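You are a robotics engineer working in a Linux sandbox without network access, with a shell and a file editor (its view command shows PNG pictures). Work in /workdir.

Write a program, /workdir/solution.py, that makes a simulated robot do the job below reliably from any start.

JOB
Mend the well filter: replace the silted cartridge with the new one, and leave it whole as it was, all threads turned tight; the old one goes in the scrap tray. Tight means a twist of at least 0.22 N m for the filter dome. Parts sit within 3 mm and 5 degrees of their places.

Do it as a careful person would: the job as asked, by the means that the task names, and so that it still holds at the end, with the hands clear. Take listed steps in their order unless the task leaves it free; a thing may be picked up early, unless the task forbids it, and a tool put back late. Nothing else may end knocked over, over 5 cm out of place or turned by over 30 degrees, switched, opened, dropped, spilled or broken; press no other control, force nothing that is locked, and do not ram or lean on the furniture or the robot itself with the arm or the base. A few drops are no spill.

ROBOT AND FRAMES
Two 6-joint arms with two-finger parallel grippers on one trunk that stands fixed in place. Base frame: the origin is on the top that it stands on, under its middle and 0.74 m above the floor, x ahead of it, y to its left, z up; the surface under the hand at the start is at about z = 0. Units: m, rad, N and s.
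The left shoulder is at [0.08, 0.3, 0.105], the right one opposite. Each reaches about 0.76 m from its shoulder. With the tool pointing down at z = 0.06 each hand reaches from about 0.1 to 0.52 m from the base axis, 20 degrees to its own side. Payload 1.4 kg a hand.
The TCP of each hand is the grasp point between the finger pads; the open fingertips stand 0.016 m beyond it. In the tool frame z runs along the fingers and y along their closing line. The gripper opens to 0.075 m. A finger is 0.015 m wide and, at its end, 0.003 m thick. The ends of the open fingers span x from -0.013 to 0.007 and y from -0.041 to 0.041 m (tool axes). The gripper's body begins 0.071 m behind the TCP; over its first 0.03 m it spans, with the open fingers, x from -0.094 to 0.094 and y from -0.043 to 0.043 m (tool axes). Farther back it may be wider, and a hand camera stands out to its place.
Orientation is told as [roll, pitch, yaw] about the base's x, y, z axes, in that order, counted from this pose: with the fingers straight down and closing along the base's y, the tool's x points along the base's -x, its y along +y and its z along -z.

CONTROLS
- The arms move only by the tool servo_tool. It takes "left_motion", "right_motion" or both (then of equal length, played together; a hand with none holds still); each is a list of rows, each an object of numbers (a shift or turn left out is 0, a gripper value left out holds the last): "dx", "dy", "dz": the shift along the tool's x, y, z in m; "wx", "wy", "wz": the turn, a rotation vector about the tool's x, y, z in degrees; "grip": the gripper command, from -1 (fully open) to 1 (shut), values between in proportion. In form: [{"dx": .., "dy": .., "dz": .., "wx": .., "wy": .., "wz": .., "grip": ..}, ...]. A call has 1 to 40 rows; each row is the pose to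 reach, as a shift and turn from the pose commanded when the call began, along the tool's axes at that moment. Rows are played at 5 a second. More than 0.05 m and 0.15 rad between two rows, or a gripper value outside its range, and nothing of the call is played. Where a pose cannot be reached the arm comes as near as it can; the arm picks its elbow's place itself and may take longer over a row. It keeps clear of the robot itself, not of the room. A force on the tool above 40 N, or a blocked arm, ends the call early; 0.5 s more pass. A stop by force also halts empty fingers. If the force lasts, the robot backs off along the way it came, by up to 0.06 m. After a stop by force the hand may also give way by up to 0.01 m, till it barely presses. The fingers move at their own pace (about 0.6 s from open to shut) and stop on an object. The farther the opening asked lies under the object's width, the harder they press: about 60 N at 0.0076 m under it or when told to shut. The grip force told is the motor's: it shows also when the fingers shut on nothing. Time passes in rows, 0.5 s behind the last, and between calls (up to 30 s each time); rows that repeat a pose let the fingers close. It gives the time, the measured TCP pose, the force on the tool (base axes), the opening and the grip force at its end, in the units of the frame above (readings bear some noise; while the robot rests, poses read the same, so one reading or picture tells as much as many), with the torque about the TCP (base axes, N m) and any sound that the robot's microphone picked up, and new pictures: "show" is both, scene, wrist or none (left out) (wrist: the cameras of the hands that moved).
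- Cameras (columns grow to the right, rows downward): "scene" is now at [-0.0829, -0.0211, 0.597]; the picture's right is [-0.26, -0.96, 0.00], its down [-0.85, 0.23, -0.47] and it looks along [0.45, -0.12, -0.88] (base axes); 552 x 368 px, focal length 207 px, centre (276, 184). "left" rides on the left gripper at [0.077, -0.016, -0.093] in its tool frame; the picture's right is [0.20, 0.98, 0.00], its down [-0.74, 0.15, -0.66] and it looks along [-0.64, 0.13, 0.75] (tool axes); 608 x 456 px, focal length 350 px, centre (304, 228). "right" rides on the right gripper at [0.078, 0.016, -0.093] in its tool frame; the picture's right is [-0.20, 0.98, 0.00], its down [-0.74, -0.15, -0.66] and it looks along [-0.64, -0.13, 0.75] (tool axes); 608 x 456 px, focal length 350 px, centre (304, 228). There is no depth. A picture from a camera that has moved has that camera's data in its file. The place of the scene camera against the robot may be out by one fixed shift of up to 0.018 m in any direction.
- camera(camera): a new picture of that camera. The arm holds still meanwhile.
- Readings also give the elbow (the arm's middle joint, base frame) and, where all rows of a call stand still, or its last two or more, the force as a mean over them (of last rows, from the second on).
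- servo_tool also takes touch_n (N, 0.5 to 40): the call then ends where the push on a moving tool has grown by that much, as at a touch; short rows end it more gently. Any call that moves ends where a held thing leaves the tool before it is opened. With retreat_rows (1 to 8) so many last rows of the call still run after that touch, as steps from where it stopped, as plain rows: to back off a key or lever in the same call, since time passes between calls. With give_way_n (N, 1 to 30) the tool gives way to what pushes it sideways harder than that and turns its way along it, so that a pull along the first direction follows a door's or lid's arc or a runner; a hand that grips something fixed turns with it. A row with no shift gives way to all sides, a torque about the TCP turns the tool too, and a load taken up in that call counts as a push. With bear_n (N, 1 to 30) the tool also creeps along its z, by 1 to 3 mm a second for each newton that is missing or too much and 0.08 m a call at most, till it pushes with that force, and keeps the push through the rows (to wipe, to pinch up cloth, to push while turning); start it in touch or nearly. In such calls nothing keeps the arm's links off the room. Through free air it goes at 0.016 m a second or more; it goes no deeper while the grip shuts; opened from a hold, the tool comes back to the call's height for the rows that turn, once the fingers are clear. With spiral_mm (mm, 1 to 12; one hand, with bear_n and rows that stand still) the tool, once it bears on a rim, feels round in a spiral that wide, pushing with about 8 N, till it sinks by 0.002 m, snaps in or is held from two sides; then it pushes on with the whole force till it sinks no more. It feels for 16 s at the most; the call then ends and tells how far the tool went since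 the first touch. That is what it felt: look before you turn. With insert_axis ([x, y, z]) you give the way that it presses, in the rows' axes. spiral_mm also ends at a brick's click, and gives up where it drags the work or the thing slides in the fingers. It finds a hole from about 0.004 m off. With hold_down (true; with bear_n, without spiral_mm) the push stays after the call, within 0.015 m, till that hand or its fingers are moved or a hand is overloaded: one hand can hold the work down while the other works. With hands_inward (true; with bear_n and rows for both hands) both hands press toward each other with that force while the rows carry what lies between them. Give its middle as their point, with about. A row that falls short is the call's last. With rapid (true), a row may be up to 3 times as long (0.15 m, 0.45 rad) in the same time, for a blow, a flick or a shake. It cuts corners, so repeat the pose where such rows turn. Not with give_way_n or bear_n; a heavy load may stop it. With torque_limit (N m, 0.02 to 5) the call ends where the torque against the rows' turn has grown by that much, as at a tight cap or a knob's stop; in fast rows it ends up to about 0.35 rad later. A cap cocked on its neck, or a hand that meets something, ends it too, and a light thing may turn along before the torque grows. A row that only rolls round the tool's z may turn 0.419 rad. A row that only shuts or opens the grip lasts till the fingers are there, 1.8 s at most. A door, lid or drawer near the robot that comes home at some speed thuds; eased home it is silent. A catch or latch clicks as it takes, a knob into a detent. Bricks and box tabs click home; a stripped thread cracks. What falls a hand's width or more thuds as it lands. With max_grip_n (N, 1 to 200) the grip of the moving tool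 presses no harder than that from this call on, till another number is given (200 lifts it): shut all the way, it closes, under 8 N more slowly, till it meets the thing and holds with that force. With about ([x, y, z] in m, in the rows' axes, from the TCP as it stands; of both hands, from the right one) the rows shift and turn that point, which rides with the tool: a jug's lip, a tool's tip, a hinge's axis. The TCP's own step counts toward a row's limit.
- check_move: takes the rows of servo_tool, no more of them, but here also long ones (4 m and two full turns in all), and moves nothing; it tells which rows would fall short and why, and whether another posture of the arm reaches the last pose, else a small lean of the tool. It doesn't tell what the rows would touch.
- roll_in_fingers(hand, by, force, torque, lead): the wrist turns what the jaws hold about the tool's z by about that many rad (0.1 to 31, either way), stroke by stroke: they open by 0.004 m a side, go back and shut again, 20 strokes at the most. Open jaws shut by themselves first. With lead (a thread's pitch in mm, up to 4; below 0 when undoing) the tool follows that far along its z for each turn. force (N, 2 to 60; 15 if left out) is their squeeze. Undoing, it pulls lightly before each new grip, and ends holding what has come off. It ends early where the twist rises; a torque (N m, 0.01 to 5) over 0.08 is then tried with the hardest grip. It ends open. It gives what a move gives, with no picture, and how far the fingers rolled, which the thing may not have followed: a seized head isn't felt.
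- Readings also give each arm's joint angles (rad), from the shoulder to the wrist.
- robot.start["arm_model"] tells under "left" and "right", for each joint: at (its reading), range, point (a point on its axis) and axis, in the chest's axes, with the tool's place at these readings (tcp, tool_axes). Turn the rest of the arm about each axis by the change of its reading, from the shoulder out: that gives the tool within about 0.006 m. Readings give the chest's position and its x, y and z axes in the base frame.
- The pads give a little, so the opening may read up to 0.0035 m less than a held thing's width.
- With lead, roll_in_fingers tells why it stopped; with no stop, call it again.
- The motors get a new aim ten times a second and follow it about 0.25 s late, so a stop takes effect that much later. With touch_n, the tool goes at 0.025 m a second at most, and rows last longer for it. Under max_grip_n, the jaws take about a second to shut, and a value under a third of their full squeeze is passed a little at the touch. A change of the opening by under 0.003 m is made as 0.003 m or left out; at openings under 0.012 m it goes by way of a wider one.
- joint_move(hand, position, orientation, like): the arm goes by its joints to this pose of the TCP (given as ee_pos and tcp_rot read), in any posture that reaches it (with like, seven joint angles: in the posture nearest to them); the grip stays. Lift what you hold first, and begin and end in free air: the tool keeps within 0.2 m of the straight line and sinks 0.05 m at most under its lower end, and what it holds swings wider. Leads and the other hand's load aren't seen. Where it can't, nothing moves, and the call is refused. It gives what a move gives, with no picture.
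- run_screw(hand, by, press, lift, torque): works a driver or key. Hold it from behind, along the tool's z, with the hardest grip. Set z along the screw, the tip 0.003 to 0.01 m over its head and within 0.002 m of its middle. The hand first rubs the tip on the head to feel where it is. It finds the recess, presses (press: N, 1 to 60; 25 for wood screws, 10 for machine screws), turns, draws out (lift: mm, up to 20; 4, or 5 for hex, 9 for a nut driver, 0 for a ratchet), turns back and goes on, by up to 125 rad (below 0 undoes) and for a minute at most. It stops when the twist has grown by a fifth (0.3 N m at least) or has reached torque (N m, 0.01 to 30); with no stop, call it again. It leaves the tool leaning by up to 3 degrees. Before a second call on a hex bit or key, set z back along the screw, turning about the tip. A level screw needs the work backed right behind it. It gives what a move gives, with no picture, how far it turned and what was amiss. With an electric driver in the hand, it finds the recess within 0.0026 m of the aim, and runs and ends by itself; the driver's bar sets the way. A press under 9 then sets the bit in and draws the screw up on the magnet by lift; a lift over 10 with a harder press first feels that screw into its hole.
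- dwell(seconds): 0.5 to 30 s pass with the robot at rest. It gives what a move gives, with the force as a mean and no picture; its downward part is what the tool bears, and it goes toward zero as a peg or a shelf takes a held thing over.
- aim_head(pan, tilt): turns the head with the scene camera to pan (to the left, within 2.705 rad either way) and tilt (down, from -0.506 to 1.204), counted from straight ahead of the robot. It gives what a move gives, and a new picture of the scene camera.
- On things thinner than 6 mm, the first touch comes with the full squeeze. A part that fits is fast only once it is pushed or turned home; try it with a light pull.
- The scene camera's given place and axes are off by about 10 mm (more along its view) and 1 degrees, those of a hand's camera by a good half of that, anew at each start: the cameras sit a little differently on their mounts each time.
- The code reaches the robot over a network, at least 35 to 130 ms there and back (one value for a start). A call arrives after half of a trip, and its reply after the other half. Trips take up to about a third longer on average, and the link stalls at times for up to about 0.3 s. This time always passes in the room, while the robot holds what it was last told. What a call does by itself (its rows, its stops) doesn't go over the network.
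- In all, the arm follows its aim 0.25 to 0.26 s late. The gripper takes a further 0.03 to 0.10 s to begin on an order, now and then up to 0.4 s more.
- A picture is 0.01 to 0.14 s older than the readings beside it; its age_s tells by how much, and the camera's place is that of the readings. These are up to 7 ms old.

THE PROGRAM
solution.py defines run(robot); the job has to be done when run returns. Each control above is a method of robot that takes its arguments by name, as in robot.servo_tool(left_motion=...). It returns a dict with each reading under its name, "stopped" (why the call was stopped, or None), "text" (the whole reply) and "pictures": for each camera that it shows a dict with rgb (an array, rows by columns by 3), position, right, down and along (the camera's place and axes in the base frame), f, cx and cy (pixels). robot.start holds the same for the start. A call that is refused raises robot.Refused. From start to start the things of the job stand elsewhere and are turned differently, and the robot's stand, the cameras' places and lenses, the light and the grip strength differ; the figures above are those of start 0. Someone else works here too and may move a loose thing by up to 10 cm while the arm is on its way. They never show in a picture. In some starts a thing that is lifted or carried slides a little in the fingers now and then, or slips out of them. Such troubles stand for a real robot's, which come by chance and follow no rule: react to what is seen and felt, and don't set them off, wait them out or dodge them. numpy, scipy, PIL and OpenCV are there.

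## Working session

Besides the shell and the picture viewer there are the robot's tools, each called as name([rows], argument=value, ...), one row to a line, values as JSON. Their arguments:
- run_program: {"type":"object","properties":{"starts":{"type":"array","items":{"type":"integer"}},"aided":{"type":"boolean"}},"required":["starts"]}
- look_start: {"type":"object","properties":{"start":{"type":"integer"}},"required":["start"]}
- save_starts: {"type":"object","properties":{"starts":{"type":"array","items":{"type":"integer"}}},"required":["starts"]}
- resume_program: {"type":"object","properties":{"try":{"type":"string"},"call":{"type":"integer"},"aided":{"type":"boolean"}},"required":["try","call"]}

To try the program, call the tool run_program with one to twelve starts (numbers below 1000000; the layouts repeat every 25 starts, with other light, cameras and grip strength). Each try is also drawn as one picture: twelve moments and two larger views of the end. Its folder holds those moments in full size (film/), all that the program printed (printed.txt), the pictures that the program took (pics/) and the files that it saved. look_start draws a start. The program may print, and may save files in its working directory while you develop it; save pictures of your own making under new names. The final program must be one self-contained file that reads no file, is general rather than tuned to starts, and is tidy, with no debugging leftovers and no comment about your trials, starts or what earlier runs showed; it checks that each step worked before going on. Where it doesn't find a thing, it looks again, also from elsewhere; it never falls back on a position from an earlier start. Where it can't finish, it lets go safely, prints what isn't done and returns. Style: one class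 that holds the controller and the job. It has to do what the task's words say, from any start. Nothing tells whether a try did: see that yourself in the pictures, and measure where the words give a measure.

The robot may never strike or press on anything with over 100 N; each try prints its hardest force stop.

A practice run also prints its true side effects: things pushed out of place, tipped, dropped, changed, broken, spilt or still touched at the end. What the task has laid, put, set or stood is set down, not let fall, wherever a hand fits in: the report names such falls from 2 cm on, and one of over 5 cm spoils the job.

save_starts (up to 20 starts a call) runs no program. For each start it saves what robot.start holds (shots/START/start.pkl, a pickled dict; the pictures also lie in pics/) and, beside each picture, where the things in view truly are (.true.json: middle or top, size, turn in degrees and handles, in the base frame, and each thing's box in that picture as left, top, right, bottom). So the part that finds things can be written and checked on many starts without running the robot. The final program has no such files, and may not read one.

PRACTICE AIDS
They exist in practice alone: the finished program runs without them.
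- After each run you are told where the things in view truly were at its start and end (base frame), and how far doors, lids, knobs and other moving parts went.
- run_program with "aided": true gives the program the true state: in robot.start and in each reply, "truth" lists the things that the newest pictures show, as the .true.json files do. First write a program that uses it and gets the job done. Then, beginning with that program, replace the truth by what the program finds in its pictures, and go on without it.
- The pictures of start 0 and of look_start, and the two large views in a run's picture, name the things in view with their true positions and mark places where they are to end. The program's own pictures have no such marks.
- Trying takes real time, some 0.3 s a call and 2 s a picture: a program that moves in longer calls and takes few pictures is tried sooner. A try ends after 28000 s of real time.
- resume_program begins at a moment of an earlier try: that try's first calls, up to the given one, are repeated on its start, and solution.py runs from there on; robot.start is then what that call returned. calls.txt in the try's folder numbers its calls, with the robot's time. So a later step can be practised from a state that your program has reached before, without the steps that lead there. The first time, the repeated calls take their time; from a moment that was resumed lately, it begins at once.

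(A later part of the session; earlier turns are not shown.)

```bash
cd /workdir && cat src/a_head.py src/b_arm.py
```

```text
"""Replaces the cartridge of a well filter.

The dome is unscrewed and set aside, and so is the screen with its bung. The silted
cartridge goes into the scrap tray, the new one takes its seat, and screen and dome
go back on. The scene camera finds things roughly. The hand cameras fit the things'
outlines, and the same fit estimates how far each arm truly is from where its motors
read it. Poses are 4 x 4 matrices in the base frame; a thing's origin is its foot.
"""
from contextlib import suppress
from types import SimpleNamespace as Record

import cv2
import numpy as np
from scipy.linalg import block_diag
from scipy.ndimage import map_coordinates
from scipy.spatial import ConvexHull
from scipy.spatial.transform import Rotation

MM, DEG = 1e-3, np.pi / 180
UP = np.array([0.0, 0.0, 1.0])
DOWNWARD = np.diag([-1.0, 1.0, -1.0, 1.0])
JOINTS = [0, 1, 3, 4, 5, 6]
BLUE, PALE, STEEL, DARK, RED, BROWN, SHADE = range(7)


# ---------------------------------------------------------------- rigid motions

def pose(shift=(0, 0, 0), turn=(0, 0, 0)):
    """The 4 x 4 pose of a shift and a rotation vector."""
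    result = np.eye(4)
    result[:3, :3] = cv2.Rodrigues(np.array(turn, float))[0]
    result[:3, 3] = shift
    return result


def framed(position, axes):
    """The pose with this position and these three axes."""
    result = pose(position)
    result[:3, :3] = Rotation.from_matrix(np.transpose(axes)).as_matrix()
    return result


def camera_pose(picture):
    return framed(picture["position"], [picture[axis] for axis in ("right", "down", "along")])


def upright(point, yaw=0.0):
    return pose(point, yaw * UP)


def raised(place, height):
    return pose(height * UP) @ place


def turned(place, turn, pivot):
    """A pose turned by a rotation vector about a point."""
    return pose(pivot, turn) @ pose(-np.asarray(pivot)) @ place


def gap(start, end):
    """The shift and the rotation vector from one pose to another."""
    turn = Rotation.from_matrix(end[:3, :3] @ start[:3, :3].T).as_rotvec()
    return end[:3, 3] - start[:3, 3], turn


def blend(start, end, share):
    shift, turn = gap(start, end)
    return pose(shift * share) @ turned(start, turn * share, start[:3, 3])


def between(start, end, step):
    """Even steps on the straight way from one pose to another."""
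    shift, turn = gap(start, end)
    count = int(max(norm(shift) / step, norm(turn) / 0.11)) + 1
    return [blend(start, end, k / count) for k in range(1, count + 1)]


def direction(heading):
    return np.array([np.cos(heading), np.sin(heading), 0])


def hand_pose(point, heading, tilt):
    """The tool at a point, with its fingers tilted from straight down toward a heading."""
    return upright(point, heading) @ pose(turn=(0, -tilt, 0)) @ DOWNWARD


def apply(place, points):
    return points @ np.swapaxes(place[..., :3, :3], -1, -2) + place[..., None, :3, 3]


def norm(vectors):
    return np.linalg.norm(vectors, axis=-1)


def wrap(angle, period=2 * np.pi):
    return (angle + period / 2) % period - period / 2


def yaw_of(place):
    """The direction at right angles to a pose's y axis, seen from above."""
    return np.arctan2(-place[0, 1], place[1, 1])


def ramp(values, low, high):
    return np.clip((values - low) / (high - low), 0, 1)


def grid(*axes):
    return np.stack(np.meshgrid(*axes, indexing="ij"), -1).reshape(-1, len(axes))


def span(half, step):
    return np.arange(-round(half / step), round(half / step) + 1) * step


def standing(rows):
    """Upright poses from rows of x, y, z and yaw."""
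    result = np.tile(np.eye(4), (len(rows), 1, 1))
    result[:, :3, :3] = Rotation.from_rotvec(rows[:, 3:] * UP).as_matrix()
    result[:, :3, 3] = rows[:, :3]
    return result


# ---------------------------------------------------------------- shapes (in mm)

def box(xs, ys, zs):
    return grid(xs, ys, zs)


def prism(radius, bottom, top, count=24):
    angles = np.arange(count) * 2 * np.pi / count
    return np.array([(radius * np.cos(a), radius * np.sin(a), z) for a in angles for z in (bottom, top)])


def line(start, end, outward, material, step=3.0):
    """Edge samples: point, tangent, outward direction and the material inside."""
    start, end = np.array(start, float), np.array(end, float)
    count = max(2, int(norm(end - start) / step))
    tangent = (end - start) / norm(end - start)
    return [(*(start + (end - start) * (k + 0.5) / count), *tangent, *outward, material) for k in range(count)]


def polygon(corners, material, step=3.0):
    corners = np.array(corners, float)
    samples = []
    for start, end in zip(corners, np.roll(corners, 1, 0)):
        outward = (start + end) / 2 - corners.mean(0)
        samples += line(start, end, outward / norm(outward), material, step)
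    return samples


def plate(x, y, z, length, width, material, step=3.0):
    signs = (1, 1), (1, -1), (-1, -1), (-1, 1)
    return polygon([(x + i * length / 2, y + j * width / 2, z) for i, j in signs], material, step)


def disc(x, y, z, radius, material, count):
    angles = np.arange(count) * 2 * np.pi / count
    return [(x + radius * c, y + radius * s, z, -s, c, 0, c, s, 0, material)
            for c, s in zip(np.cos(angles), np.sin(angles))]


def drum(radius, bottom, top, material, ends=(-1, 1), step=3.0):
    """Silhouette samples of a cylinder: radius, height, share of the arc, end and material."""
    heights = np.arange(bottom + step / 2, top, step)
    shares = np.linspace(-0.92, 0.92, int(2.9 * radius / step))
    return ([(radius, z, side, 0, material) for z in heights for side in (-1, 1)]
            + [(radius, top if end > 0 else bottom, share, end, material) for end in ends for share in shares])


def arc(radius, height):
    """Samples of the near half of a ring round a cylinder."""
    return drum(radius, height, height, SHADE, [-1])


def shape(solids, edges=(), drums=(), wall=0, grip=0, stride=8, period=0):
    """A thing as convex solids, fixed edges and silhouettes that move with the eye.

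    Where the edges top a wall of some height, those that face the eye drop to its foot.
    grip is the height at which the thing is held, stride the step of a search for it,
    and period the turn in degrees after which it looks the same, 0 for a round thing.
    """
    edges, drums, corners = np.reshape(edges, (-1, 10)), np.reshape(drums, (-1, 5)), np.vstack(solids) * MM
    planes = [np.unique(ConvexHull(np.multiply(s, MM)).equations.round(7), axis=0) for s in solids]
    return Record(planes=planes, corners=corners, radius=norm(corners[:, :2]).max(), height=corners[:, 2].max(),
                  wall=wall * MM, grip=grip * MM * UP, stride=stride * MM, period=period * DEG,
                  edges=edges[:, :9] * ([MM] * 3 + [1] * 6), drums=drums[:, :4] * [MM, MM, 1, 1],
                  material=np.r_[edges[:, 9], drums[:, 4]].astype(int))


def outline(form, eyes):
    """Points, tangents and outward directions of a shape's edges, seen from each eye."""
    radius, height, share, end = form.drums.T
    x, y, z = eyes.T[:, :, None]
    half = np.arccos(np.minimum(radius / np.hypot(x, y), 1))
    angle = np.arctan2(y, x) + np.where(end * (z - height) > 0, np.pi + share * (np.pi - half), share * half)
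    c, s, level = np.cos(angle), np.sin(angle), abs(end)
    columns = radius * c, radius * s, height, -s * level, c * level, 1 - level, c, s, end
    fixed = np.repeat(form.edges[None], len(eyes), 0)
    fixed[..., 2] -= form.wall * (((eyes[:, None] - fixed[..., :3]) * fixed[..., 6:]).sum(-1) > 0)
    return np.split(np.concatenate([fixed, np.stack(np.broadcast_arrays(*columns), -1)], 1), 3, -1)


def distance(form, points):
    """A lower bound of the distance from points, in the shape's frame, to its solids."""
    return np.min([(points @ p[:, :3].T + p[:, 3]).max(-1) for p in form.planes], 0)


def blocks(form, eye, points, shrink=0.8 * MM):
    """Whether the shape lies between the eye and each of the points."""
    blocked = np.zeros(len(points), bool)
    for planes in form.planes:
        start = planes[:, :3] @ eye + planes[:, 3] + shrink
        rate = (points - eye) @ planes[:, :3].T + 1e-12
        crossing = -start / rate
        blocked |= np.where(rate < 0, crossing, 0).max(1).clip(0) < np.where(rate > 0, crossing, 1).min(1).clip(max=1)
    return blocked


def cartridge(material, core):
    return shape([prism(24, 0, 68.8)], disc(0, 0, 68.7, *core, 24) + disc(0, 0, 68.2, 23.9, SHADE, 36),
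                 drum(23.9, 1, 67.8, material), grip=58)


def finger_section(z, back, outer):
    return box((back, 7), (0, outer), (z,))


SHAPES = {
    "filter": shape(
        [box((-110, 110), (-60, 60), (0, 14)), prism(41, 14, 50), prism(35, 50, 63),
         box((-106, 106), (-12, 12), (20, 47)), box((-226, -154), (-60, 10), (0, 22))],
        plate(0, -52, 14, 130, 12.2, PALE) + [s for x in (-72, 72) for s in plate(x, -32, 14, 26.2, 12.2, PALE)]
        + [s for x in (-98, 98) for y in (-48, 48) for s in disc(x, y, 14, 3.9, STEEL, 10)],
        drum(43.6, 14.5, 15, BLUE, [-1]) + drum(41.1, 22, 49.7, BLUE, [1]) + drum(34.1, 63, 63.5, BLUE, [1]),
        stride=10, period=360),
    "dome": shape(
        [prism(41, 0, 14), prism(35.8, 14, 75), box((-26, 26), (-6, 6), (75, 96))],
        plate(0, 0, 95.3, 54.1, 12, SHADE) + plate(0, 0, 76.8, 54.6, 12.4, SHADE),
        drum(41.5, 2, 12, BLUE, []) + drum(41, 12, 12.6, BLUE, [1]) + drum(35.8, 70.1, 74.1, BLUE), grip=97),
    "screen": shape([prism(28.2, 0, 60)], disc(0, 0, 59.8, 28.2, STEEL, 48),
                    drum(27.9, 0, 45, SHADE, [-1]) + arc(28, 5) + arc(28, 52)
                    + [s for k in range(6) for s in arc(27.5, 17.5 + 5.6 * k)[::2]], grip=50),
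    "bung": shape([prism(8, 0, 12), prism(22, 12, 16), prism(9, 16, 32)], (),
                  drum(21.75, 11.4, 16.1, DARK) + arc(21.8, 16.3) + drum(9.1, 16, 31.3, DARK, [1], 1) + arc(9, 31),
                  grip=35, stride=6),
    "old cartridge": cartridge(BROWN, (12, STEEL)),
    "new cartridge": cartridge(PALE, (9.5, DARK)),
    "tray": shape([box((-95, 95), (-70, 70), (0, 35))],
                  [s for s in plate(0, 0, 35, 188, 138, RED, 5) if abs(s[0]) < 83 or abs(s[1]) < 58],
                  wall=34, stride=22, period=180),
    "leaflet": shape([np.vstack([box((-210, 210), (-97, 97), (0,)), box((-210, 210), (45, 60), (265,))])],
                     polygon([(-210, -96, 0), (210, -96, 0), (210, 55, 265), (-210, 55, 265)], PALE, 30),
                     stride=35, period=360),
    "finger": shape(
        [np.vstack([finger_section(15, -3, 2), finger_section(-10, -25, 6)]),
         np.vstack([finger_section(-10, -25, 6), finger_section(-55, -55, 23), finger_section(-71, -55, 27)])],
        line((7.3, 2.5, 12), (7.35, 5.3, -4), (0, 1, 0), DARK, 2) + line((7.75, 9.3, -20), (8, 19.5, -45), (0, 1, 0), DARK)
        + line((-6.7, -0.5, 11), (-29.2, 0.3, -15), (0, -1, 0), DARK)
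        + line((5.4, 0.7, 16), (5.4, 2.3, 16), (1, 0, 1), DARK, 0.25)),
}


# Heights of the parts' feet in the filter (the bung's in the screen), and what each must clear to come off.
SEATS = {"dome": 0.053, "screen": 0.04, "bung": 0.049, "old cartridge": 0.028, "new cartridge": 0.028}
CLEAR_HEIGHT = {"dome": 0.122, "screen": 0.098, "bung": 0.101, "old cartridge": 0.064, "new cartridge": 0.064}
WIDTHS = {"dome": 0.0125, "screen": 0.055, "bung": 0.017, "old cartridge": 0.046, "new cartridge": 0.046}
SQUEEZE = {"dome": 200, "screen": 50, "bung": 40, "old cartridge": 45, "new cartridge": 45}
LEAD, THREAD_ANGLE = 3 * MM / (2 * np.pi), 6 * np.pi
THREAD_START = SEATS["dome"] + LEAD * THREAD_ANGLE
TIGHT = 0.9  # N m as the motors read it, which leaves room for their friction

# The score from which a search counts as a find, the share of an outline that a fit has to
# match where that isn't half, and the extra room left round roughly known things.
CLEARLY = {"filter": 0.28, "leaflet": 0.35, "tray": 0.45, "new cartridge": 0.65, "old cartridge": 0.3,
           "dome": 0.3, "screen": 0.3, "bung": 0.4}
MATCHED = {"screen": 0.43, "filter": 0.75}
DOUBT = {"leaflet": 20 * MM, "tray": 5 * MM}

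# How far a thing may be from its recorded pose: shifts along and turns about its own axes.
FIXED = np.full(6, 1e-5)
SEATED = np.r_[1.5 * MM, 1.5 * MM, 1.5 * MM, 1 * DEG, 1 * DEG, 1e-5]
TURNING = np.r_[1 * MM, 1 * MM, 1 * MM, 0.3 * DEG, 0.3 * DEG, 2 * DEG]
LOOSE = np.r_[4 * MM, 4 * MM, 1e-5, 1e-5, 1e-5, 2 * DEG]

# Calibration views of the filter: swing and tilt in degrees, distance behind it and height.
VIEWS = [(0, 15, 0.07, 0.2), (40, 10, 0.07, 0.18), (70, 5, 0.06, 0.18), (0, 25, 0.07, 0.18),
         (-40, 10, 0.07, 0.18), (-70, 5, 0.06, 0.18), (0, 10, 0.04, 0.19)]
SWINGS = np.array([0, 15, -15, 30, -30, 50, -50, 70, -70, 90, -90]) * DEG
TILTS = np.array([10, 3, 16, 19, 22, 25, 28, 34, 40, -5]) * DEG
ELBOW_BEND = 45 * DEG  # a straighter arm strays from where its motors read it

ROW = "dx", "dy", "dz", "wx", "wy", "wz"
FRICTION = np.array([0.04, 0.1, 0.15, 0.5, 0.4, 0.55]) * DEG
POLE = np.c_[np.linspace((0, 0, 0.01), (-0.16, 0, 0.31), 10), [0.055] + [0.028] * 9]

# Spheres round the gripper's body, camera and wrist, in the tool frame: x, y, z and radius.
HAND = np.vstack([np.c_[grid((-78, -39, 0, 39, 78), (-27, 27), (-88,)), np.full(10, 19)],
                  [(80, 0, -100, 34), (40, 0, -115, 25), (-44, 0, -125, 45), (-44, 0, -175, 45)]]) * MM
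FINGER = np.array([(1, 1, 13, 4), (-3, 2, 3, 6), (-16, 3, -12, 8), (0, 5, -14, 7), (-32, 8, -32, 10),
                   (-3, 8, -32, 9), (-45, 14, -55, 14), (-8, 14, -55, 14)]) * MM

# Standard deviations of an arm's errors: joint offsets, sag, its stand, its camera's
# mount, and what is left over at one posture.
ARM_SPREAD = np.r_[[2 * DEG] * 6, [1 * DEG] * 3, 15 * MM, 15 * MM, 6 * MM, 0.5 * DEG, 0.5 * DEG, 3 * DEG,
                   [4.5 * MM] * 3, [0.6 * DEG] * 3, [0.7 * MM] * 3, [0.2 * DEG] * 3]


class FilterService:
    """The controller of the robot and the steps of the job."""

    def __init__(self, robot):
        self.robot = robot
        self.pivot = np.zeros(3)
        self.things = {}
        self.arms = [self.describe_arm(side) for side in ("left", "right")]
        self.gaze, self.overviews = robot.start["head pan, tilt"], []
        self.take_readings(robot.start)
        for arm in self.arms:
            arm.aim, arm.sense = arm.q, np.zeros(6)

    # ------------------------------------------------------------ the arms and their errors

    def describe_arm(self, side):
        start = self.robot.start
        model, chest = start["arm_model"][side], framed(start["chest position"], start["chest axes"])
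        axes = np.array(model["axis"])[JOINTS] @ chest[:3, :3].T
        zero, limits = np.array(model["at"])[JOINTS], np.array(model["range"])[JOINTS].T
        limits[0, 2] = ELBOW_BEND
        return Record(side=side, zero=zero, q=zero, rest=zero, limits=limits,
                      points=apply(chest, np.array(model["point"])[JOINTS]), axes=axes / norm(axes)[:, None],
                      tcp=chest @ framed(model["tcp"], model["tool_axes"]),
                      mount=np.linalg.inv(self.reading(start, side)) @ camera_pose(start["pictures"][side]),
                      errors=np.zeros(len(ARM_SPREAD)), cov=np.diag(ARM_SPREAD ** 2), calibrated=False)

    @staticmethod
    def reading(reply, side):
        turn = Rotation.from_euler("xyz", reply[side + "_tcp_rot"]).as_rotvec()
        return pose(reply[side + "_ee_pos"], turn) @ DOWNWARD

    def take_readings(self, reply):
        """Takes over the joint angles; what was learnt of a posture fades as the arm leaves it."""
        self.reply = reply
        for arm in self.arms:
            angles = np.array(reply[arm.side + "_joint angles"])[JOINTS]
            q = self.correct(arm, angles, self.chain(arm, angles)[0], self.reading(reply, arm.side))
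            keep = np.r_[np.ones(21), np.full(6, np.exp(-norm(q - arm.q) / 0.5))]
            arm.errors = arm.errors * keep
            arm.cov = arm.cov * np.outer(keep, keep) + np.diag((1 - keep ** 2) * ARM_SPREAD ** 2)
            arm.q, arm.width = q, reply[arm.side + "_grip_width"]

    @staticmethod
    def chain(arm, q):
        """The tool's pose at these joint angles, with a point on each joint's axis and the axes."""
        place, points, axes = np.eye(4), [], []
        for point, axis, angle in zip(arm.points, arm.axes, q - arm.zero):
            points.append(place[:3, :3] @ point + place[:3, 3])
            axes.append(place[:3, :3] @ axis)
            link = pose(point, axis * angle)
            link[:3, 3] -= link[:3, :3] @ point
            place = place @ link
        return place @ arm.tcp, np.array(points), np.array(axes)

    def correct(self, arm, q, now, goal):
        """One Newton step of the joints that takes the tool from one pose toward another."""
        tool, points, axes = self.chain(arm, q)
        jacobian = np.vstack([np.cross(axes, tool[:3, 3] - points).T, 0.2 * axes.T])
        shift, turn = gap(now, goal)
        step = jacobian.T @ np.linalg.solve(jacobian @ jacobian.T + 1e-6 * np.eye(6), np.r_[shift, 0.2 * turn])
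        return q + step * min(1, 0.5 / (abs(step).max() + 1e-9))

    def stand(self, arm, errors=None):
        """Where this arm's base frame truly lies, with the filter taken as fixed."""
        errors = arm.errors if errors is None else errors
        return turned(pose(errors[9:12]), errors[12:15], self.pivot)

    def tool(self, arm=None, q=None, errors=None):
        """The true pose of an arm's tool."""
        arm = arm or self.arm
        q, errors = arm.q if q is None else q, arm.errors if errors is None else errors
        tool, points, axes = self.chain(arm, q)
        levers = np.cross(axes, tool[:3, 3] - points)[:, 2] / 0.3
        true_q = q + errors[:6] + np.r_[0, errors[6:9], 0, 0] * levers
        return self.stand(arm, errors) @ self.chain(arm, true_q)[0] @ pose(errors[21:24], errors[24:27])

    def solve(self, arm, goal, q=None):
        """The joint angles that bring the tool truly to a pose, or None."""
        q = arm.q if q is None else q
        back = np.linalg.inv(self.stand(arm))
        for _ in range(16):
            q, before = self.correct(arm, q, back @ self.tool(arm, q), back @ goal), q
            if abs(q - before).max() < 2e-3:
                return q
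        return None

    def fingers(self, arm, width=None):
        """The poses of the two fingers in the tool frame; one is the other's mirror image."""
        finger = pose((0, (arm.width if width is None else width) / 2, 0))
        return finger, np.diag([1.0, -1, 1, 1]) @ finger

    def spheres(self, arm, q, width=None):
        """Centres and radii of spheres that cover an arm and its hand."""
        tool, (_, points, axes) = self.tool(arm, q), self.chain(arm, q)
        crook = points[2] + 0.24 * np.cross(points[3] - points[2], axes[2])
        bones = (points[1], points[2], 7), (crook, points[3], 7), (points[4], points[5], 2)
        links = apply(self.stand(arm), np.vstack([np.linspace(*bone) for bone in bones]))
        hand = np.vstack([HAND[:, :3]] + [apply(f, FINGER[:, :3]) for f in self.fingers(arm, width)])
        radii = np.r_[np.full(len(links), 42 * MM), HAND[:, 3], FINGER[:, 3], FINGER[:, 3]]
        return np.vstack([links, apply(tool, hand)]), radii
```

```bash
cd /workdir && for r in runs/034_start* runs/033_start*; do echo "== $r"; grep -B3 "comes_off" $r/log.txt | head -4 | sed 's/  */ /g; s/\[ /[/g' | cut -c1-110 | grep -v "comes_off"; sed -n '/===== set_the_dome_aside/,$p' $r/log.txt | grep -A2 -m1 "max_grip" | sed 's/  */ /g; s/\[ /[/g' | cut -c1-150 | head -2; done
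```

```text
== runs/034_start134
86 twist -> 1.581
87 t=183 r n=4 [-1.3 -1.6 165.4] yaw 34 tilt 0.5 F [-4 -2 -5] Mz -0.06 w 0.0123 
88 t=184 r n=4 [1.1 0.7 159.7] yaw 33 tilt 0.4 F [1 2 4] Mz 0.12 w 0.0123 
99 t=199 r n=4 max_grip_n=200 [0.3 -0.1 159. ] yaw 31 tilt 18.9 F [2 4 2] Mz -0.07 w 0.0126 
100 t=200 r n=4 [0.5 -0.3 161. ] yaw 31 tilt 18.1 F [-4 0 -40] Mz -0.09 w 0.0126 <dome err[-0.2 -0.7 1.5] tilt 0.5/0 dyaw 0 true 75>
== runs/034_start136
85 twist -> 1.582
86 t=178 r n=4 [-0.2 0.9 166.7] yaw 32 tilt 3.2 F [2 2 1] Mz -0.01 w 0.0125 
87 t=180 r n=4 [-1.6 1.4 160.5] yaw 31 tilt 1.3 F [1 0 1] Mz 0.02 w 0.0125 
98 t=194 r n=4 max_grip_n=200 [0.8 0.1 158.7] yaw 32 tilt 22.4 F [2 1 1] Mz 0.0 w 0.0125 
99 t=196 r n=4 [-0.5 -0.9 170. ] yaw 32 tilt 21.9 F [-2 -2 -6] Mz 0.0 w 0.0125 <dome err[-1.2 -0.7 -0.2] tilt 0.1/0 dyaw 0 true 78>
== runs/034_start137
79 twist -> 1.575
80 t=182 r n=4 [0.1 -1.2 164.9] yaw 32 tilt 0.4 F [-2 -2 -4] Mz -0.07 w 0.0123 
81 t=183 r n=3 [1.2 -0.4 160.6] yaw 31 tilt 0.2 F [-1 1 2] Mz 0.1 w 0.0123 
92 t=199 r n=4 max_grip_n=200 [0.3 -0.5 158.7] yaw 32 tilt 19.0 F [1 2 5] Mz -0.01 w 0.0123 
93 t=200 r n=4 [0.1 -0.1 168.5] yaw 32 tilt 19.1 F [-2 -2 -6] Mz 0.02 w 0.0123 <dome err[-1.1 0.4 -0.9] tilt 0.6/0 dyaw -0 true 77>
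== runs/034_start143
82 twist -> 1.578
83 t=176 r n=4 [0.3 -1.5 166.5] yaw 36 tilt 0.4 F [-3 -2 -5] Mz -0.05 w 0.0125 
84 t=178 r n=4 [2.4 1.6 161.6] yaw 35 tilt 0.1 F [1 0 1] Mz 0.03 w 0.0125 
96 t=193 r n=4 max_grip_n=200 [0.6 -0.6 159. ] yaw 35 tilt 19.3 F [2 1 2] Mz -0.03 w 0.0125 
97 t=194 r n=4 [-0.3 -1.2 168.3] yaw 35 tilt 19.1 F [-2 -2 -5] Mz -0.03 w 0.0125 <dome err[-0.9 -0.8 -0.5] tilt 0.3/0 dyaw 0 true 79>
== runs/034_start144
83 twist -> 1.578
84 t=179 r n=4 [0.5 -0.6 166.1] yaw 34 tilt 0.2 F [-4 -2 -5] Mz -0.05 w 0.0125 
85 t=181 r n=4 [0.5 -0.8 159.7] yaw 33 tilt 0.1 F [4 2 3] Mz 0.09 w 0.0125 
95 t=194 r n=4 max_grip_n=200 [0. 0.2 158.7] yaw 34 tilt 19.4 F [-2 -5 0] Mz 0.11 w 0.0125 
96 t=196 r n=4 [-0.4 -0.5 169.3] yaw 34 tilt 19.0 F [-2 -1 -6] Mz 0.1 w 0.0125 <dome err[-0.8 -1.1 -1.1] tilt 0.4/0 dyaw -0 true 78>
== runs/034_start145
84 twist -> 1.556
85 t=185 r n=4 [-0.6 -0.3 166. ] yaw 35 tilt 0.1 F [-3 -2 -5] Mz -0.02 w 0.0122 
86 t=187 r n=3 [-0.3 1.1 161.4] yaw 34 tilt 0.2 F [0 0 1] Mz 0.06 w 0.0126 
99 t=203 r n=4 max_grip_n=200 [-1.4 -0.1 158.6] yaw 36 tilt 16.4 F [0 0 0] Mz 0.0 w 0.0126 
100 t=204 r n=4 [-0.8 -0.8 169.1] yaw 36 tilt 16.5 F [-2 -3 -5] Mz 0.0 w 0.0124 <dome err[-1.2 0.8 -0.1] tilt 0.7/1 dyaw 1 true 80>
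== runs/034_start150
77 twist -> 1.598
78 t=170 l n=4 [-1.1 0.3 167. ] yaw -47 tilt 2.4 F [1 -2 -1] Mz 0.0 w 0.0123 
79 t=172 l n=3 [-0.5 1.4 162.9] yaw -49 tilt 1.3 F [0 -1 2] Mz 0.04 w 0.0123 
89 t=186 l n=4 max_grip_n=200 [0.1 0.3 159.6] yaw -51 tilt 19.3 F [-3 0 0] Mz 0.07 w 0.0123 
90 t=187 l n=4 [-0.7 -0.4 168.7] yaw -51 tilt 19.2 F [-4 3 -6] Mz 0.09 w 0.0123 <dome err[-1.2 0.3 -0.6] tilt 0.3/0 dyaw -1 true 40>
== runs/034_start154
76 twist -> 1.559
77 t=192 l n=4 [1.9 -0.4 166.8] yaw -28 tilt 0.7 F [-3 1 -5] Mz -0.03 w 0.0126 
78 t=194 l n=3 [3.4 -0.4 161.9] yaw -29 tilt 0.5 F [3 -3 3] Mz 0.1 w 0.0126 
89 t=209 l n=4 max_grip_n=200 [0.5 -0.5 159.2] yaw -14 tilt 22.1 F [0 0 1] Mz -0.04 w 0.0125 
90 t=210 l n=4 [-0.4 -0.5 168.7] yaw -14 tilt 22.0 F [-2 1 -4] Mz 0.01 w 0.0125 <dome err[0.5 0.9 -0.2] tilt 0.6/0 dyaw 0 true 119>
== runs/034_start160
78 twist -> 1.568
79 t=171 r n=4 [-0.6 0.5 166.6] yaw 19 tilt 1.1 F [6 2 3] Mz -0.03 w 0.0123 
80 t=172 r n=3 [-1.1 0. 165.3] yaw 19 tilt 0.4 F [3 0 16] Mz 0.17 w 0.0123 
90 t=186 r n=4 max_grip_n=200 [-0.7 -0.8 159.7] yaw 14 tilt 19.0 F [-2 0 -1] Mz -0.14 w 0.0124 
91 t=187 r n=4 [-0.2 -0.9 161.3] yaw 14 tilt 17.9 F [-6 0 -29] Mz -0.09 w 0.0124 <dome err[-0.6 -0.7 1.1] tilt 1.0/0 dyaw 0 true 59>
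== runs/034_start163
77 twist -> 1.575
78 t=168 r n=4 [1.6 1. 166. ] yaw 19 tilt 0.4 F [-4 -2 -4] Mz -0.04 w 0.0125 
79 t=170 r n=3 [2.3 1.9 161.3] yaw 18 tilt 0.3 F [0 0 2] Mz 0.07 w 0.0125 
90 t=184 r n=4 max_grip_n=200 [-0.6 0.2 159.9] yaw 19 tilt 16.4 F [6 2 6] Mz -0.06 w 0.0125 
91 t=186 r n=4 [-0.6 0.3 171.1] yaw 19 tilt 16.0 F [-3 -1 -5] Mz -0.05 w 0.0125 <dome err[-0.7 -0.2 0.1] tilt 0.3/0 dyaw 1 true 63>
== runs/034_start171
71 twist -> 1.582
72 t=168 l n=4 [1.3 -0.8 166.9] yaw -45 tilt 0.5 F [-1 0 -4] Mz -0.06 w 0.0123 
73 t=170 l n=3 [2.2 1.4 161.5] yaw -46 tilt 0.2 F [3 -6 3] Mz 0.1 w 0.0123 
85 t=186 l n=4 max_grip_n=200 [0.2 -0.2 159.7] yaw -45 tilt 16.4 F [1 0 1] Mz -0.01 w 0.0126 
86 t=187 l n=4 [0.8 -1.1 170.7] yaw -45 tilt 16.3 F [-4 4 -6] Mz -0.05 w 0.0126 <dome err[0.4 0.4 -0.7] tilt 0.3/0 dyaw 0 true 45>
== runs/034_start190
85 twist -> 1.557
86 t=192 l n=4 [-7.1 0.8 166.4] yaw 7 tilt 7.1 F [-2 0 -4] Mz -0.03 w 0.0126 
87 t=194 l n=3 [-5. 0.5 166. ] yaw 6 tilt 7.1 F [3 0 10] Mz 0.1 w 0.0126 
102 t=212 l n=4 max_grip_n=200 [0.4 0.7 159. ] yaw 13 tilt 21.9 F [-6 0 0] Mz 0.08 w 0.0124 
103 t=214 l n=4 [-0.4 0.7 168. ] yaw 13 tilt 21.6 F [-5 0 -5] Mz 0.06 w 0.0124 <dome err[-1.3 -0.1 -0.8] tilt 0.5/0 dyaw 0 true 147>
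== runs/033_start127
78 twist -> 1.547
79 t=183 r n=4 [0.2 0.7 166.4] yaw 31 tilt 1.3 F [0 0 -4] Mz -0.03 w 0.0127 
80 t=184 r n=4 [0.1 1.7 162.6] yaw 30 tilt 1.6 F [2 0 13] Mz 0.12 w 0.0127 
91 t=201 r n=4 max_grip_n=200 [0. 0.2 159.2] yaw 31 tilt 22.5 F [0 -2 1] Mz 0.02 w 0.0124 
92 t=202 r n=4 [-0.5 -1. 170.7] yaw 31 tilt 22.5 F [-1 0 -5] Mz -0.02 w 0.0124 <dome err[-0.8 -0.2 0.2] tilt 0.2/0 dyaw 0 true 77>
== runs/033_start128
77 twist -> 1.577
78 t=173 r n=4 [1.7 0.9 166.4] yaw 32 tilt 0.6 F [-4 -2 -4] Mz -0.02 w 0.0123 the left forearm leant on someth
79 t=174 r n=4 [-0.3 0.2 159.2] yaw 32 tilt 0.1 F [0 1 -1] Mz 0.1 w 0.0126 the left forearm leant on something
90 t=189 r n=4 max_grip_n=200 [-0.2 -1. 158.8] yaw 32 tilt 22.4 F [2 2 3] Mz -0.07 w 0.0126 the left forearm leant on something, up to 4 N
91 t=190 r n=4 [-0.3 -1.7 170.4] yaw 32 tilt 22.0 F [-3 -1 -5] Mz -0.02 w 0.0126 <dome err[-1.7 -0.2 0.4] tilt 0.3/0 dyaw 0 true 77> the left forearm 
== runs/033_start130
84 twist -> 1.591
85 t=177 r n=4 [0.3 -0. 166.4] yaw 31 tilt 0.1 F [-4 -3 -4] Mz -0.06 w 0.0123 
86 t=178 r n=4 [-0.4 1.1 159.8] yaw 30 tilt 0.3 F [4 2 3] Mz 0.1 w 0.0123 
97 t=192 r n=4 max_grip_n=200 [-0.2 -0.6 158.7] yaw 31 tilt 15.8 F [-5 -1 0] Mz 0.01 w 0.0123 
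98 t=194 r n=4 [0. -0.2 168.1] yaw 31 tilt 15.9 F [1 0 -5] Mz 0.05 w 0.0123 <dome err[-0.5 -0.2 -0.1] tilt 0.4/1 dyaw 1 true 76>
== runs/033_start131
81 twist -> 1.584
82 t=183 r n=4 [0.7 -1.7 168.5] yaw 38 tilt 1.1 F [4 2 -1] Mz -0.05 w 0.0124 
83 t=184 r n=4 [0.4 2. 161.2] yaw 36 tilt 0.4 F [0 0 2] Mz 0.01 w 0.0124 
93 t=199 r n=4 max_grip_n=200 [-0. -1.1 158.8] yaw 37 tilt 19.0 F [2 2 -1] Mz -0.07 w 0.0124 
94 t=200 r n=4 [0.1 -0.6 168.7] yaw 37 tilt 18.9 F [-4 0 -7] Mz -0.01 w 0.0124 <dome err[-0.6 -0.6 -0.8] tilt 0.1/0 dyaw 1 true 82>
== runs/033_start132
82 twist -> 1.544
83 t=185 r n=4 [0.9 -0.2 165.6] yaw 34 tilt 1.4 F [1 -1 -4] Mz -0.07 w 0.0124 
84 t=186 r n=3 [-0.8 -1.1 161.1] yaw 32 tilt 0.3 F [0 0 1] Mz 0.06 w 0.0124 
94 t=201 r n=4 max_grip_n=200 [-0.8 -0.6 158. ] yaw 34 tilt 19.2 F [3 1 4] Mz -0.07 w 0.0124 
95 t=202 r n=4 [-1.3 -0.2 167.8] yaw 34 tilt 19.1 F [-3 -3 -5] Mz 0.05 w 0.0124 <dome err[-1.9 -0.9 0. ] tilt 0.2/0 dyaw -0 true 79>
== runs/033_start133
82 twist -> 1.572
83 t=182 r n=4 [1.2 -0.4 167.3] yaw 41 tilt 0.4 F [-4 -4 -6] Mz -0.03 w 0.0124 
84 t=183 r n=4 [2.5 0.8 160.9] yaw 39 tilt 0.5 F [3 3 2] Mz 0.1 w 0.0124 
95 t=198 r n=4 max_grip_n=200 [-0.5 0. 158.5] yaw 39 tilt 19.1 F [-2 -2 0] Mz 0.08 w 0.0124 
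96 t=199 r n=4 [-0.5 -0.4 169.5] yaw 39 tilt 18.9 F [-2 -1 -6] Mz 0.05 w 0.0124 <dome err[-1.2 -0.7 -0.3] tilt 0.2/0 dyaw -0 true 85>
== runs/033_start139
83 twist -> 1.542
84 t=182 r n=4 [-0.6 -0.5 166.8] yaw 30 tilt 2.6 F [1 0 -5] Mz -0.02 w 0.0125 
85 t=183 r n=3 [-0.6 1.1 161. ] yaw 29 tilt 1.8 F [0 0 2] Mz 0.03 w 0.0125 
96 t=197 r n=4 max_grip_n=200 [1. 0.3 158.5] yaw 28 tilt 22.3 F [0 -2 -1] Mz 0.11 w 0.0125 
97 t=198 r n=4 [0.4 -0.4 168.3] yaw 28 tilt 22.1 F [-2 -2 -6] Mz 0.08 w 0.0125 <dome err[-0.6 -1. -0.9] tilt 0.2/0 dyaw -0 true 74>
== runs/033_start142
77 twist -> 1.575
78 t=178 r n=4 [-0. -0.5 166.6] yaw 31 tilt 0.2 F [-1 -1 -6] Mz -0.05 w 0.0126 
79 t=180 r n=4 [0. -0.9 159.8] yaw 31 tilt 0.4 F [0 2 -2] Mz 0.01 w 0.0126 
89 t=194 r n=4 max_grip_n=200 [-1.4 -1.2 158.6] yaw 32 tilt 22.0 F [1 3 3] Mz -0.11 w 0.0126 
90 t=196 r n=4 [-2.1 -0.2 170.4] yaw 32 tilt 21.8 F [-1 -3 -6] Mz -0.02 w 0.0126 <dome err[-0.8 0.4 -0.7] tilt 0.2/0 dyaw 0 true 77>
== runs/033_start148
81 twist -> 1.585
82 t=176 l n=4 [0.4 0.4 166.4] yaw -45 tilt 1.3 F [0 -1 -4] Mz -0.04 w 0.0122 
83 t=177 l n=3 [-0.8 0.4 160.9] yaw -47 tilt 0.3 F [1 0 2] Mz 0.05 w 0.0124 
95 t=193 l n=4 max_grip_n=200 [-0.5 1.4 158.9] yaw -47 tilt 15.8 F [-2 2 1] Mz -0.05 w 0.0124 
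96 t=195 l n=4 [-1. 1.1 168.5] yaw -47 tilt 15.6 F [-3 4 -6] Mz -0.05 w 0.0124 <dome err[-0.9 0.2 -0. ] tilt 0.3/0 dyaw 0 true 43>
== runs/033_start149
83 twist -> 1.594
84 t=184 l n=4 [0.2 0.1 167.8] yaw -45 tilt 2.3 F [-1 0 -4] Mz -0.01 w 0.0126 
85 t=185 l n=3 [1.3 -0.9 163.5] yaw -46 tilt 1.5 F [-2 2 -2] Mz 0.01 w 0.0126 
96 t=201 l n=4 max_grip_n=200 [0.1 0.8 158.2] yaw -48 tilt 18.8 F [-4 1 0] Mz 0.05 w 0.0125 
97 t=202 l n=4 [-0.6 -0. 168.2] yaw -48 tilt 18.7 F [-3 4 -5] Mz 0.0 w 0.0125 <dome err[-0.6 -0.9 -1.1] tilt 0.1/0 dyaw -0 true 41>
== runs/033_start165
88 twist -> 1.580
89 t=194 l n=4 [-6.8 -0.1 165.8] yaw 3 tilt 6.6 F [0 -1 -4] Mz -0.03 w 0.0125 
90 t=195 l n=3 [-6.9 -0.1 162.8] yaw 2 tilt 5.9 F [-7 -1 -2] Mz 0.1 w 0.0125 
100 t=209 l n=4 max_grip_n=200 [-0.1 0.4 157.8] yaw 0 tilt 22.2 F [5 1 3] Mz 0.02 w 0.0125 
101 t=211 l n=4 [0.1 0.4 168.3] yaw 0 tilt 22.1 F [-5 -1 -6] Mz 0.02 w 0.0125 <dome err[0.4 0.1 -1.2] tilt 0.1/0 dyaw -0 true 135>
== runs/033_start172
79 twist -> 1.563
80 t=176 l n=4 [1.5 -2. 166.8] yaw -45 tilt 1.5 F [0 -1 -5] Mz -0.08 w 0.0126 
81 t=177 l n=4 [2.3 -0.6 162.5] yaw -46 tilt 0.9 F [3 -4 12] Mz 0.13 w 0.0126 
95 t=196 l n=4 max_grip_n=200 [1. -0.2 159.2] yaw -35 tilt 19.2 F [-2 1 1] Mz -0.04 w 0.0124 
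96 t=197 l n=4 [-0.2 -0.1 168.5] yaw -35 tilt 18.7 F [-3 2 -6] Mz -0.02 w 0.0124 <dome err[-0.6 0.1 -0.4] tilt 0.4/0 dyaw -0 true 56>
```

```bash
cd /workdir && diff <(sed -n '/def twist/,/def screw_on/p' work/src_031/d_job.py) <(sed -n '/def twist/,/def screw_on/p' src/d_job.py); ls runs/034_start134 | head -30; grep -n "" runs/034_start134/calls.txt | sed -n 84,104p | cut -c1-200
```

```text
3,4c3,5
<         shares = np.linspace(0, angle, int(abs(angle) / step) + 2)[1:]
<         self.follow([self.rib_pose(heading + share, share * LEAD + pull) for share in shares], **options)
---
>         start, shares = self.where("dome")[2, 3], np.linspace(0, angle, int(abs(angle) / step) + 2)[1:]
>         rises = np.clip(start + shares * LEAD, SEATS["dome"], THREAD_START) - start + pull
>         self.follow([self.rib_pose(heading + share, rise) for share, rise in zip(shares, rises)], **options)
6c7
<         height = np.clip(self.where("dome")[2, 3] + angle * LEAD, SEATS["dome"], THREAD_START)
---
>         height = np.clip(start + angle * LEAD, SEATS["dome"], THREAD_START)
18,44c19,22
<     def start_thread(self):
<         """Presses the gripped dome onto its thread pointing as it did, so that whole turns bring it home so."""
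<         heading = self.stroke_start(self.dome_yaw, -1)
<         self.slide(raised(self.tool(), 5 * MM), 3 * MM)
<         self.roll_to(heading, 5 * MM)
<         self.settle(self.rib_pose(heading, 2 * MM))
<         self.bear()
<         return heading
< 
<     # ------------------------------------------------------------ the job
< 
<     def survey_the_bench(self):
<         for self.arm in self.arms:
<             self.glide(self.hovering(self.arm), lean=25 * DEG)
<             self.arm.rest = self.arm.q
<         self.find_leaflet()
<         self.find_filter()
<         self.arm = self.nearest_arm()
<         self.calibrate()
<         self.find("tray", "new cartridge")
< 
<     def unscrew_the_dome(self):
<         bearing, undone = self.bearing(self.arm, self.pivot), 0.0
<         self.go(self.rib_pose(bearing, 0.03))
<         self.spot("dome")
<         self.dome_yaw = yaw_of(self.where("dome"))
<         for _ in range(20):
---
>     def screw_off(self, engaged):
>         """Undoes the dome, which is on its thread by this angle, till it comes off."""
>         bearing = self.bearing(self.arm, self.pivot)
>         for stroke in range(20):
46c24
<             nearly = undone + bearing - heading > THREAD_ANGLE + 0.3
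---
>             nearly = bearing - heading > engaged + 0.3
48c26
<             undone += self.twist(heading, angle, pull=1.5 * MM, **({"torque_limit": 0.6} if undone > np.pi else {}))
---
>             engaged -= self.twist(heading, angle, pull=1.5 * MM, **({"torque_limit": 0.6} if stroke > 1 else {}))
55,124c33
<     def set_the_dome_aside(self):
<         self.move("dome", self.park, lambda: self.parking("dome"))
< 
<     def set_the_screen_aside(self):
<         self.set_on("screen", self.seat("screen"), "filter")
<         self.note("bung", pose(SEATS["bung"] * UP), "screen")
<         self.move("screen", self.park, lambda: self.parking("screen"))
< 
<     def scrap_the_old_cartridge(self):
<         self.set_on("old cartridge", self.seat("old cartridge"), "filter")
<         self.move("old cartridge", self.park, self.scrap_place)
< 
<     def fit_the_new_cartridge(self):
<         self.move("new cartridge", self.insert, lambda: self.seat("new cartridge"))
< 
<     def refit_the_screen(self):
<         self.move("screen", self.insert, lambda: self.seat("screen"))
< 
<     def refit_the_dome(self):
<         self.move("dome", self.insert, lambda: self.seat("dome"))
< 
<     def tighten_the_dome(self):
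<         self.use(self.nearest_arm())
<         bearing, done, tight = self.bearing(self.arm, self.pivot), 0.0, False
<         self.go(self.rib_pose(bearing, 0.02))
<         for _ in range(20):
<             heading = self.grip_rib(-1)
<             if not done:
<                 heading = self.start_thread()
<             angle = self.twist(heading, bearing - np.pi / 2 - heading, pull=-1.5 * MM, torque_limit=0.25)
<             if self.reply["stopped"]:
<                 while not tight and heading + angle > bearing - 105 * DEG:
<                     angle += self.twist(heading + angle, -3 * DEG, 1 * DEG)
<                     tight = self.reply[self.arm.side + "_moment"][2] > TIGHT
<             done -= angle
<             self.leave_rib()
<             if tight:
<                 break
<         if not tight or done < THREAD_ANGLE - np.pi or not self.examine("dome"):
<             raise RuntimeError("the dome doesn't come home tight")
< 
<     def work(self):
<         steps = [self.survey_the_bench, self.unscrew_the_dome, self.set_the_dome_aside, self.set_the_screen_aside,
<                  self.scrap_the_old_cartridge, self.fit_the_new_cartridge, self.refit_the_screen,
<                  self.refit_the_dome, self.tighten_the_dome]
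<         try:
<             while steps:
<                 steps[0]()
<                 steps.pop(0)
<         except (RuntimeError, self.robot.Refused) as trouble:
<             print(f"Stopped, because {trouble}. Not done:", ", ".join(s.__name__.replace("_", " ") for s in steps))
<         self.withdraw()
< 
<     def withdraw(self):
<         """Ends with the hand empty and clear; a load with no place to go is set down where it is."""
<         with suppress(RuntimeError, self.robot.Refused):
<             self.free_hand()
<         with suppress(RuntimeError, self.robot.Refused):
<             name = self.load()
<             if name:
<                 while self.bear(15) > 0.02:
<                     pass
<                 self.set_on(name, self.where(name))
<                 self.free_hand()
<             rests = [self.hovering(self.arm, heading * DEG) for heading in (0, 40, -40)]
<             any(self.travel(rest) for rest in rests if norm((rest[:3, 3] - self.pivot)[:2]) > 0.1)
< 
< 
< def run(robot):
<     FilterService(robot).work()
---
>     def screw_on(self):
calls.txt
film
film.png
fit0007.jpg
fit0009.jpg
fit0011.jpg
fit0013.jpg
fit0015.jpg
fit0017.jpg
fit0019.jpg
fit0024.jpg
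fit0026.jpg
fit0034.jpg
fit0043.jpg
fit0052.jpg
fit0060.jpg
fit0069.jpg
fit0079.jpg
fit0093.jpg
log.txt
looks.pkl
moves.pkl
pics
printed.txt
solution.py
state_set_the_dome_aside.pkl
state_survey_the_bench.pkl
state_unscrew_the_dome.pkl
84:84 176.5 s servo_tool
85:85 178.2 s servo_tool
86:86 181.8 s servo_tool
87:87 183.2 s servo_tool
88:88 184.5 s servo_tool
89:89 185.9 s servo_tool
90:90 186.7 s servo_tool
91:91 187.7 s aim_head
92:92 190.6 s servo_tool
93:93 190.7 s camera
94:94 191.8 s servo_tool
95:95 193.4 s servo_tool
96:96 195.1 s servo_tool
97:97 196.6 s servo_tool
98:98 197.4 s servo_tool
99:99 199.1 s servo_tool
100:100 200.5 s servo_tool
101:101 201.3 s servo_tool
102:102 201.3 s camera
103:103 203.1 s servo_tool
104:104 204.3 s servo_tool
```

```bash
cd /workdir && grep -l "leant" runs/03[1-4]_start*/log.txt; grep -m3 -B3 "leant" runs/033_start128/log.txt | sed 's/  */ /g' | cut -c1-260; grep -c leant runs/033_start128/log.txt; cat runs/033_start128/printed.txt; cat work/ed.py
```

```text
runs/031_start103/log.txt
runs/033_start128/log.txt
runs/033_start142/log.txt
0 ===== survey_the_bench
1 t=2 l n=6 [318.1 285.8 201.1] yaw -1 tilt 9.0 F [ 2 -2 5] Mz -0.02 w 0.075 the left forearm leant on something, up to 20 N stopped in row 6 (left hand): the arm was blocked; the commanded pose is now the measured one
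2 t=4 r n=5 [ 348.9 -299.5 209. ] yaw -0 tilt 16.6 F [4 1 3] Mz -0.04 w 0.075 the left forearm leant on something, up to 5 N
--
5 search filter scene 0.56 [ 197. -217.2 0. ] -46
5 search filter scene 0.6 [ 200.8 -213.2 0. ] -45
5 CALIBRATE [27s]
6 t=16 r n=12 [-59.1 -39.5 200.8] yaw 32 tilt 27.2 F [ 0 -1 2] Mz -0.09 w 0.075 the left forearm leant on something, up to 6 N
71
Trying again, because the dome slipped out of the fingers.
calls 344 real 1134
def sub(f,a,b,n=1):
    s=open(f).read(); assert s.count(a)>=1,(f,a); assert n!=1 or s.count(a)==1,(f,a,s.count(a)); open(f,'w').write(s.replace(a,b))
A,B,V,C,D='src/a_head.py','src/b_arm.py','src/b_vision.py','src/c_motion.py','src/d_job.py'
def cut(f,a,b,new):
    s=open(f).read(); i=s.index(a); j=s.index(b,i); open(f,'w').write(s[:i]+new+s[j:])
```

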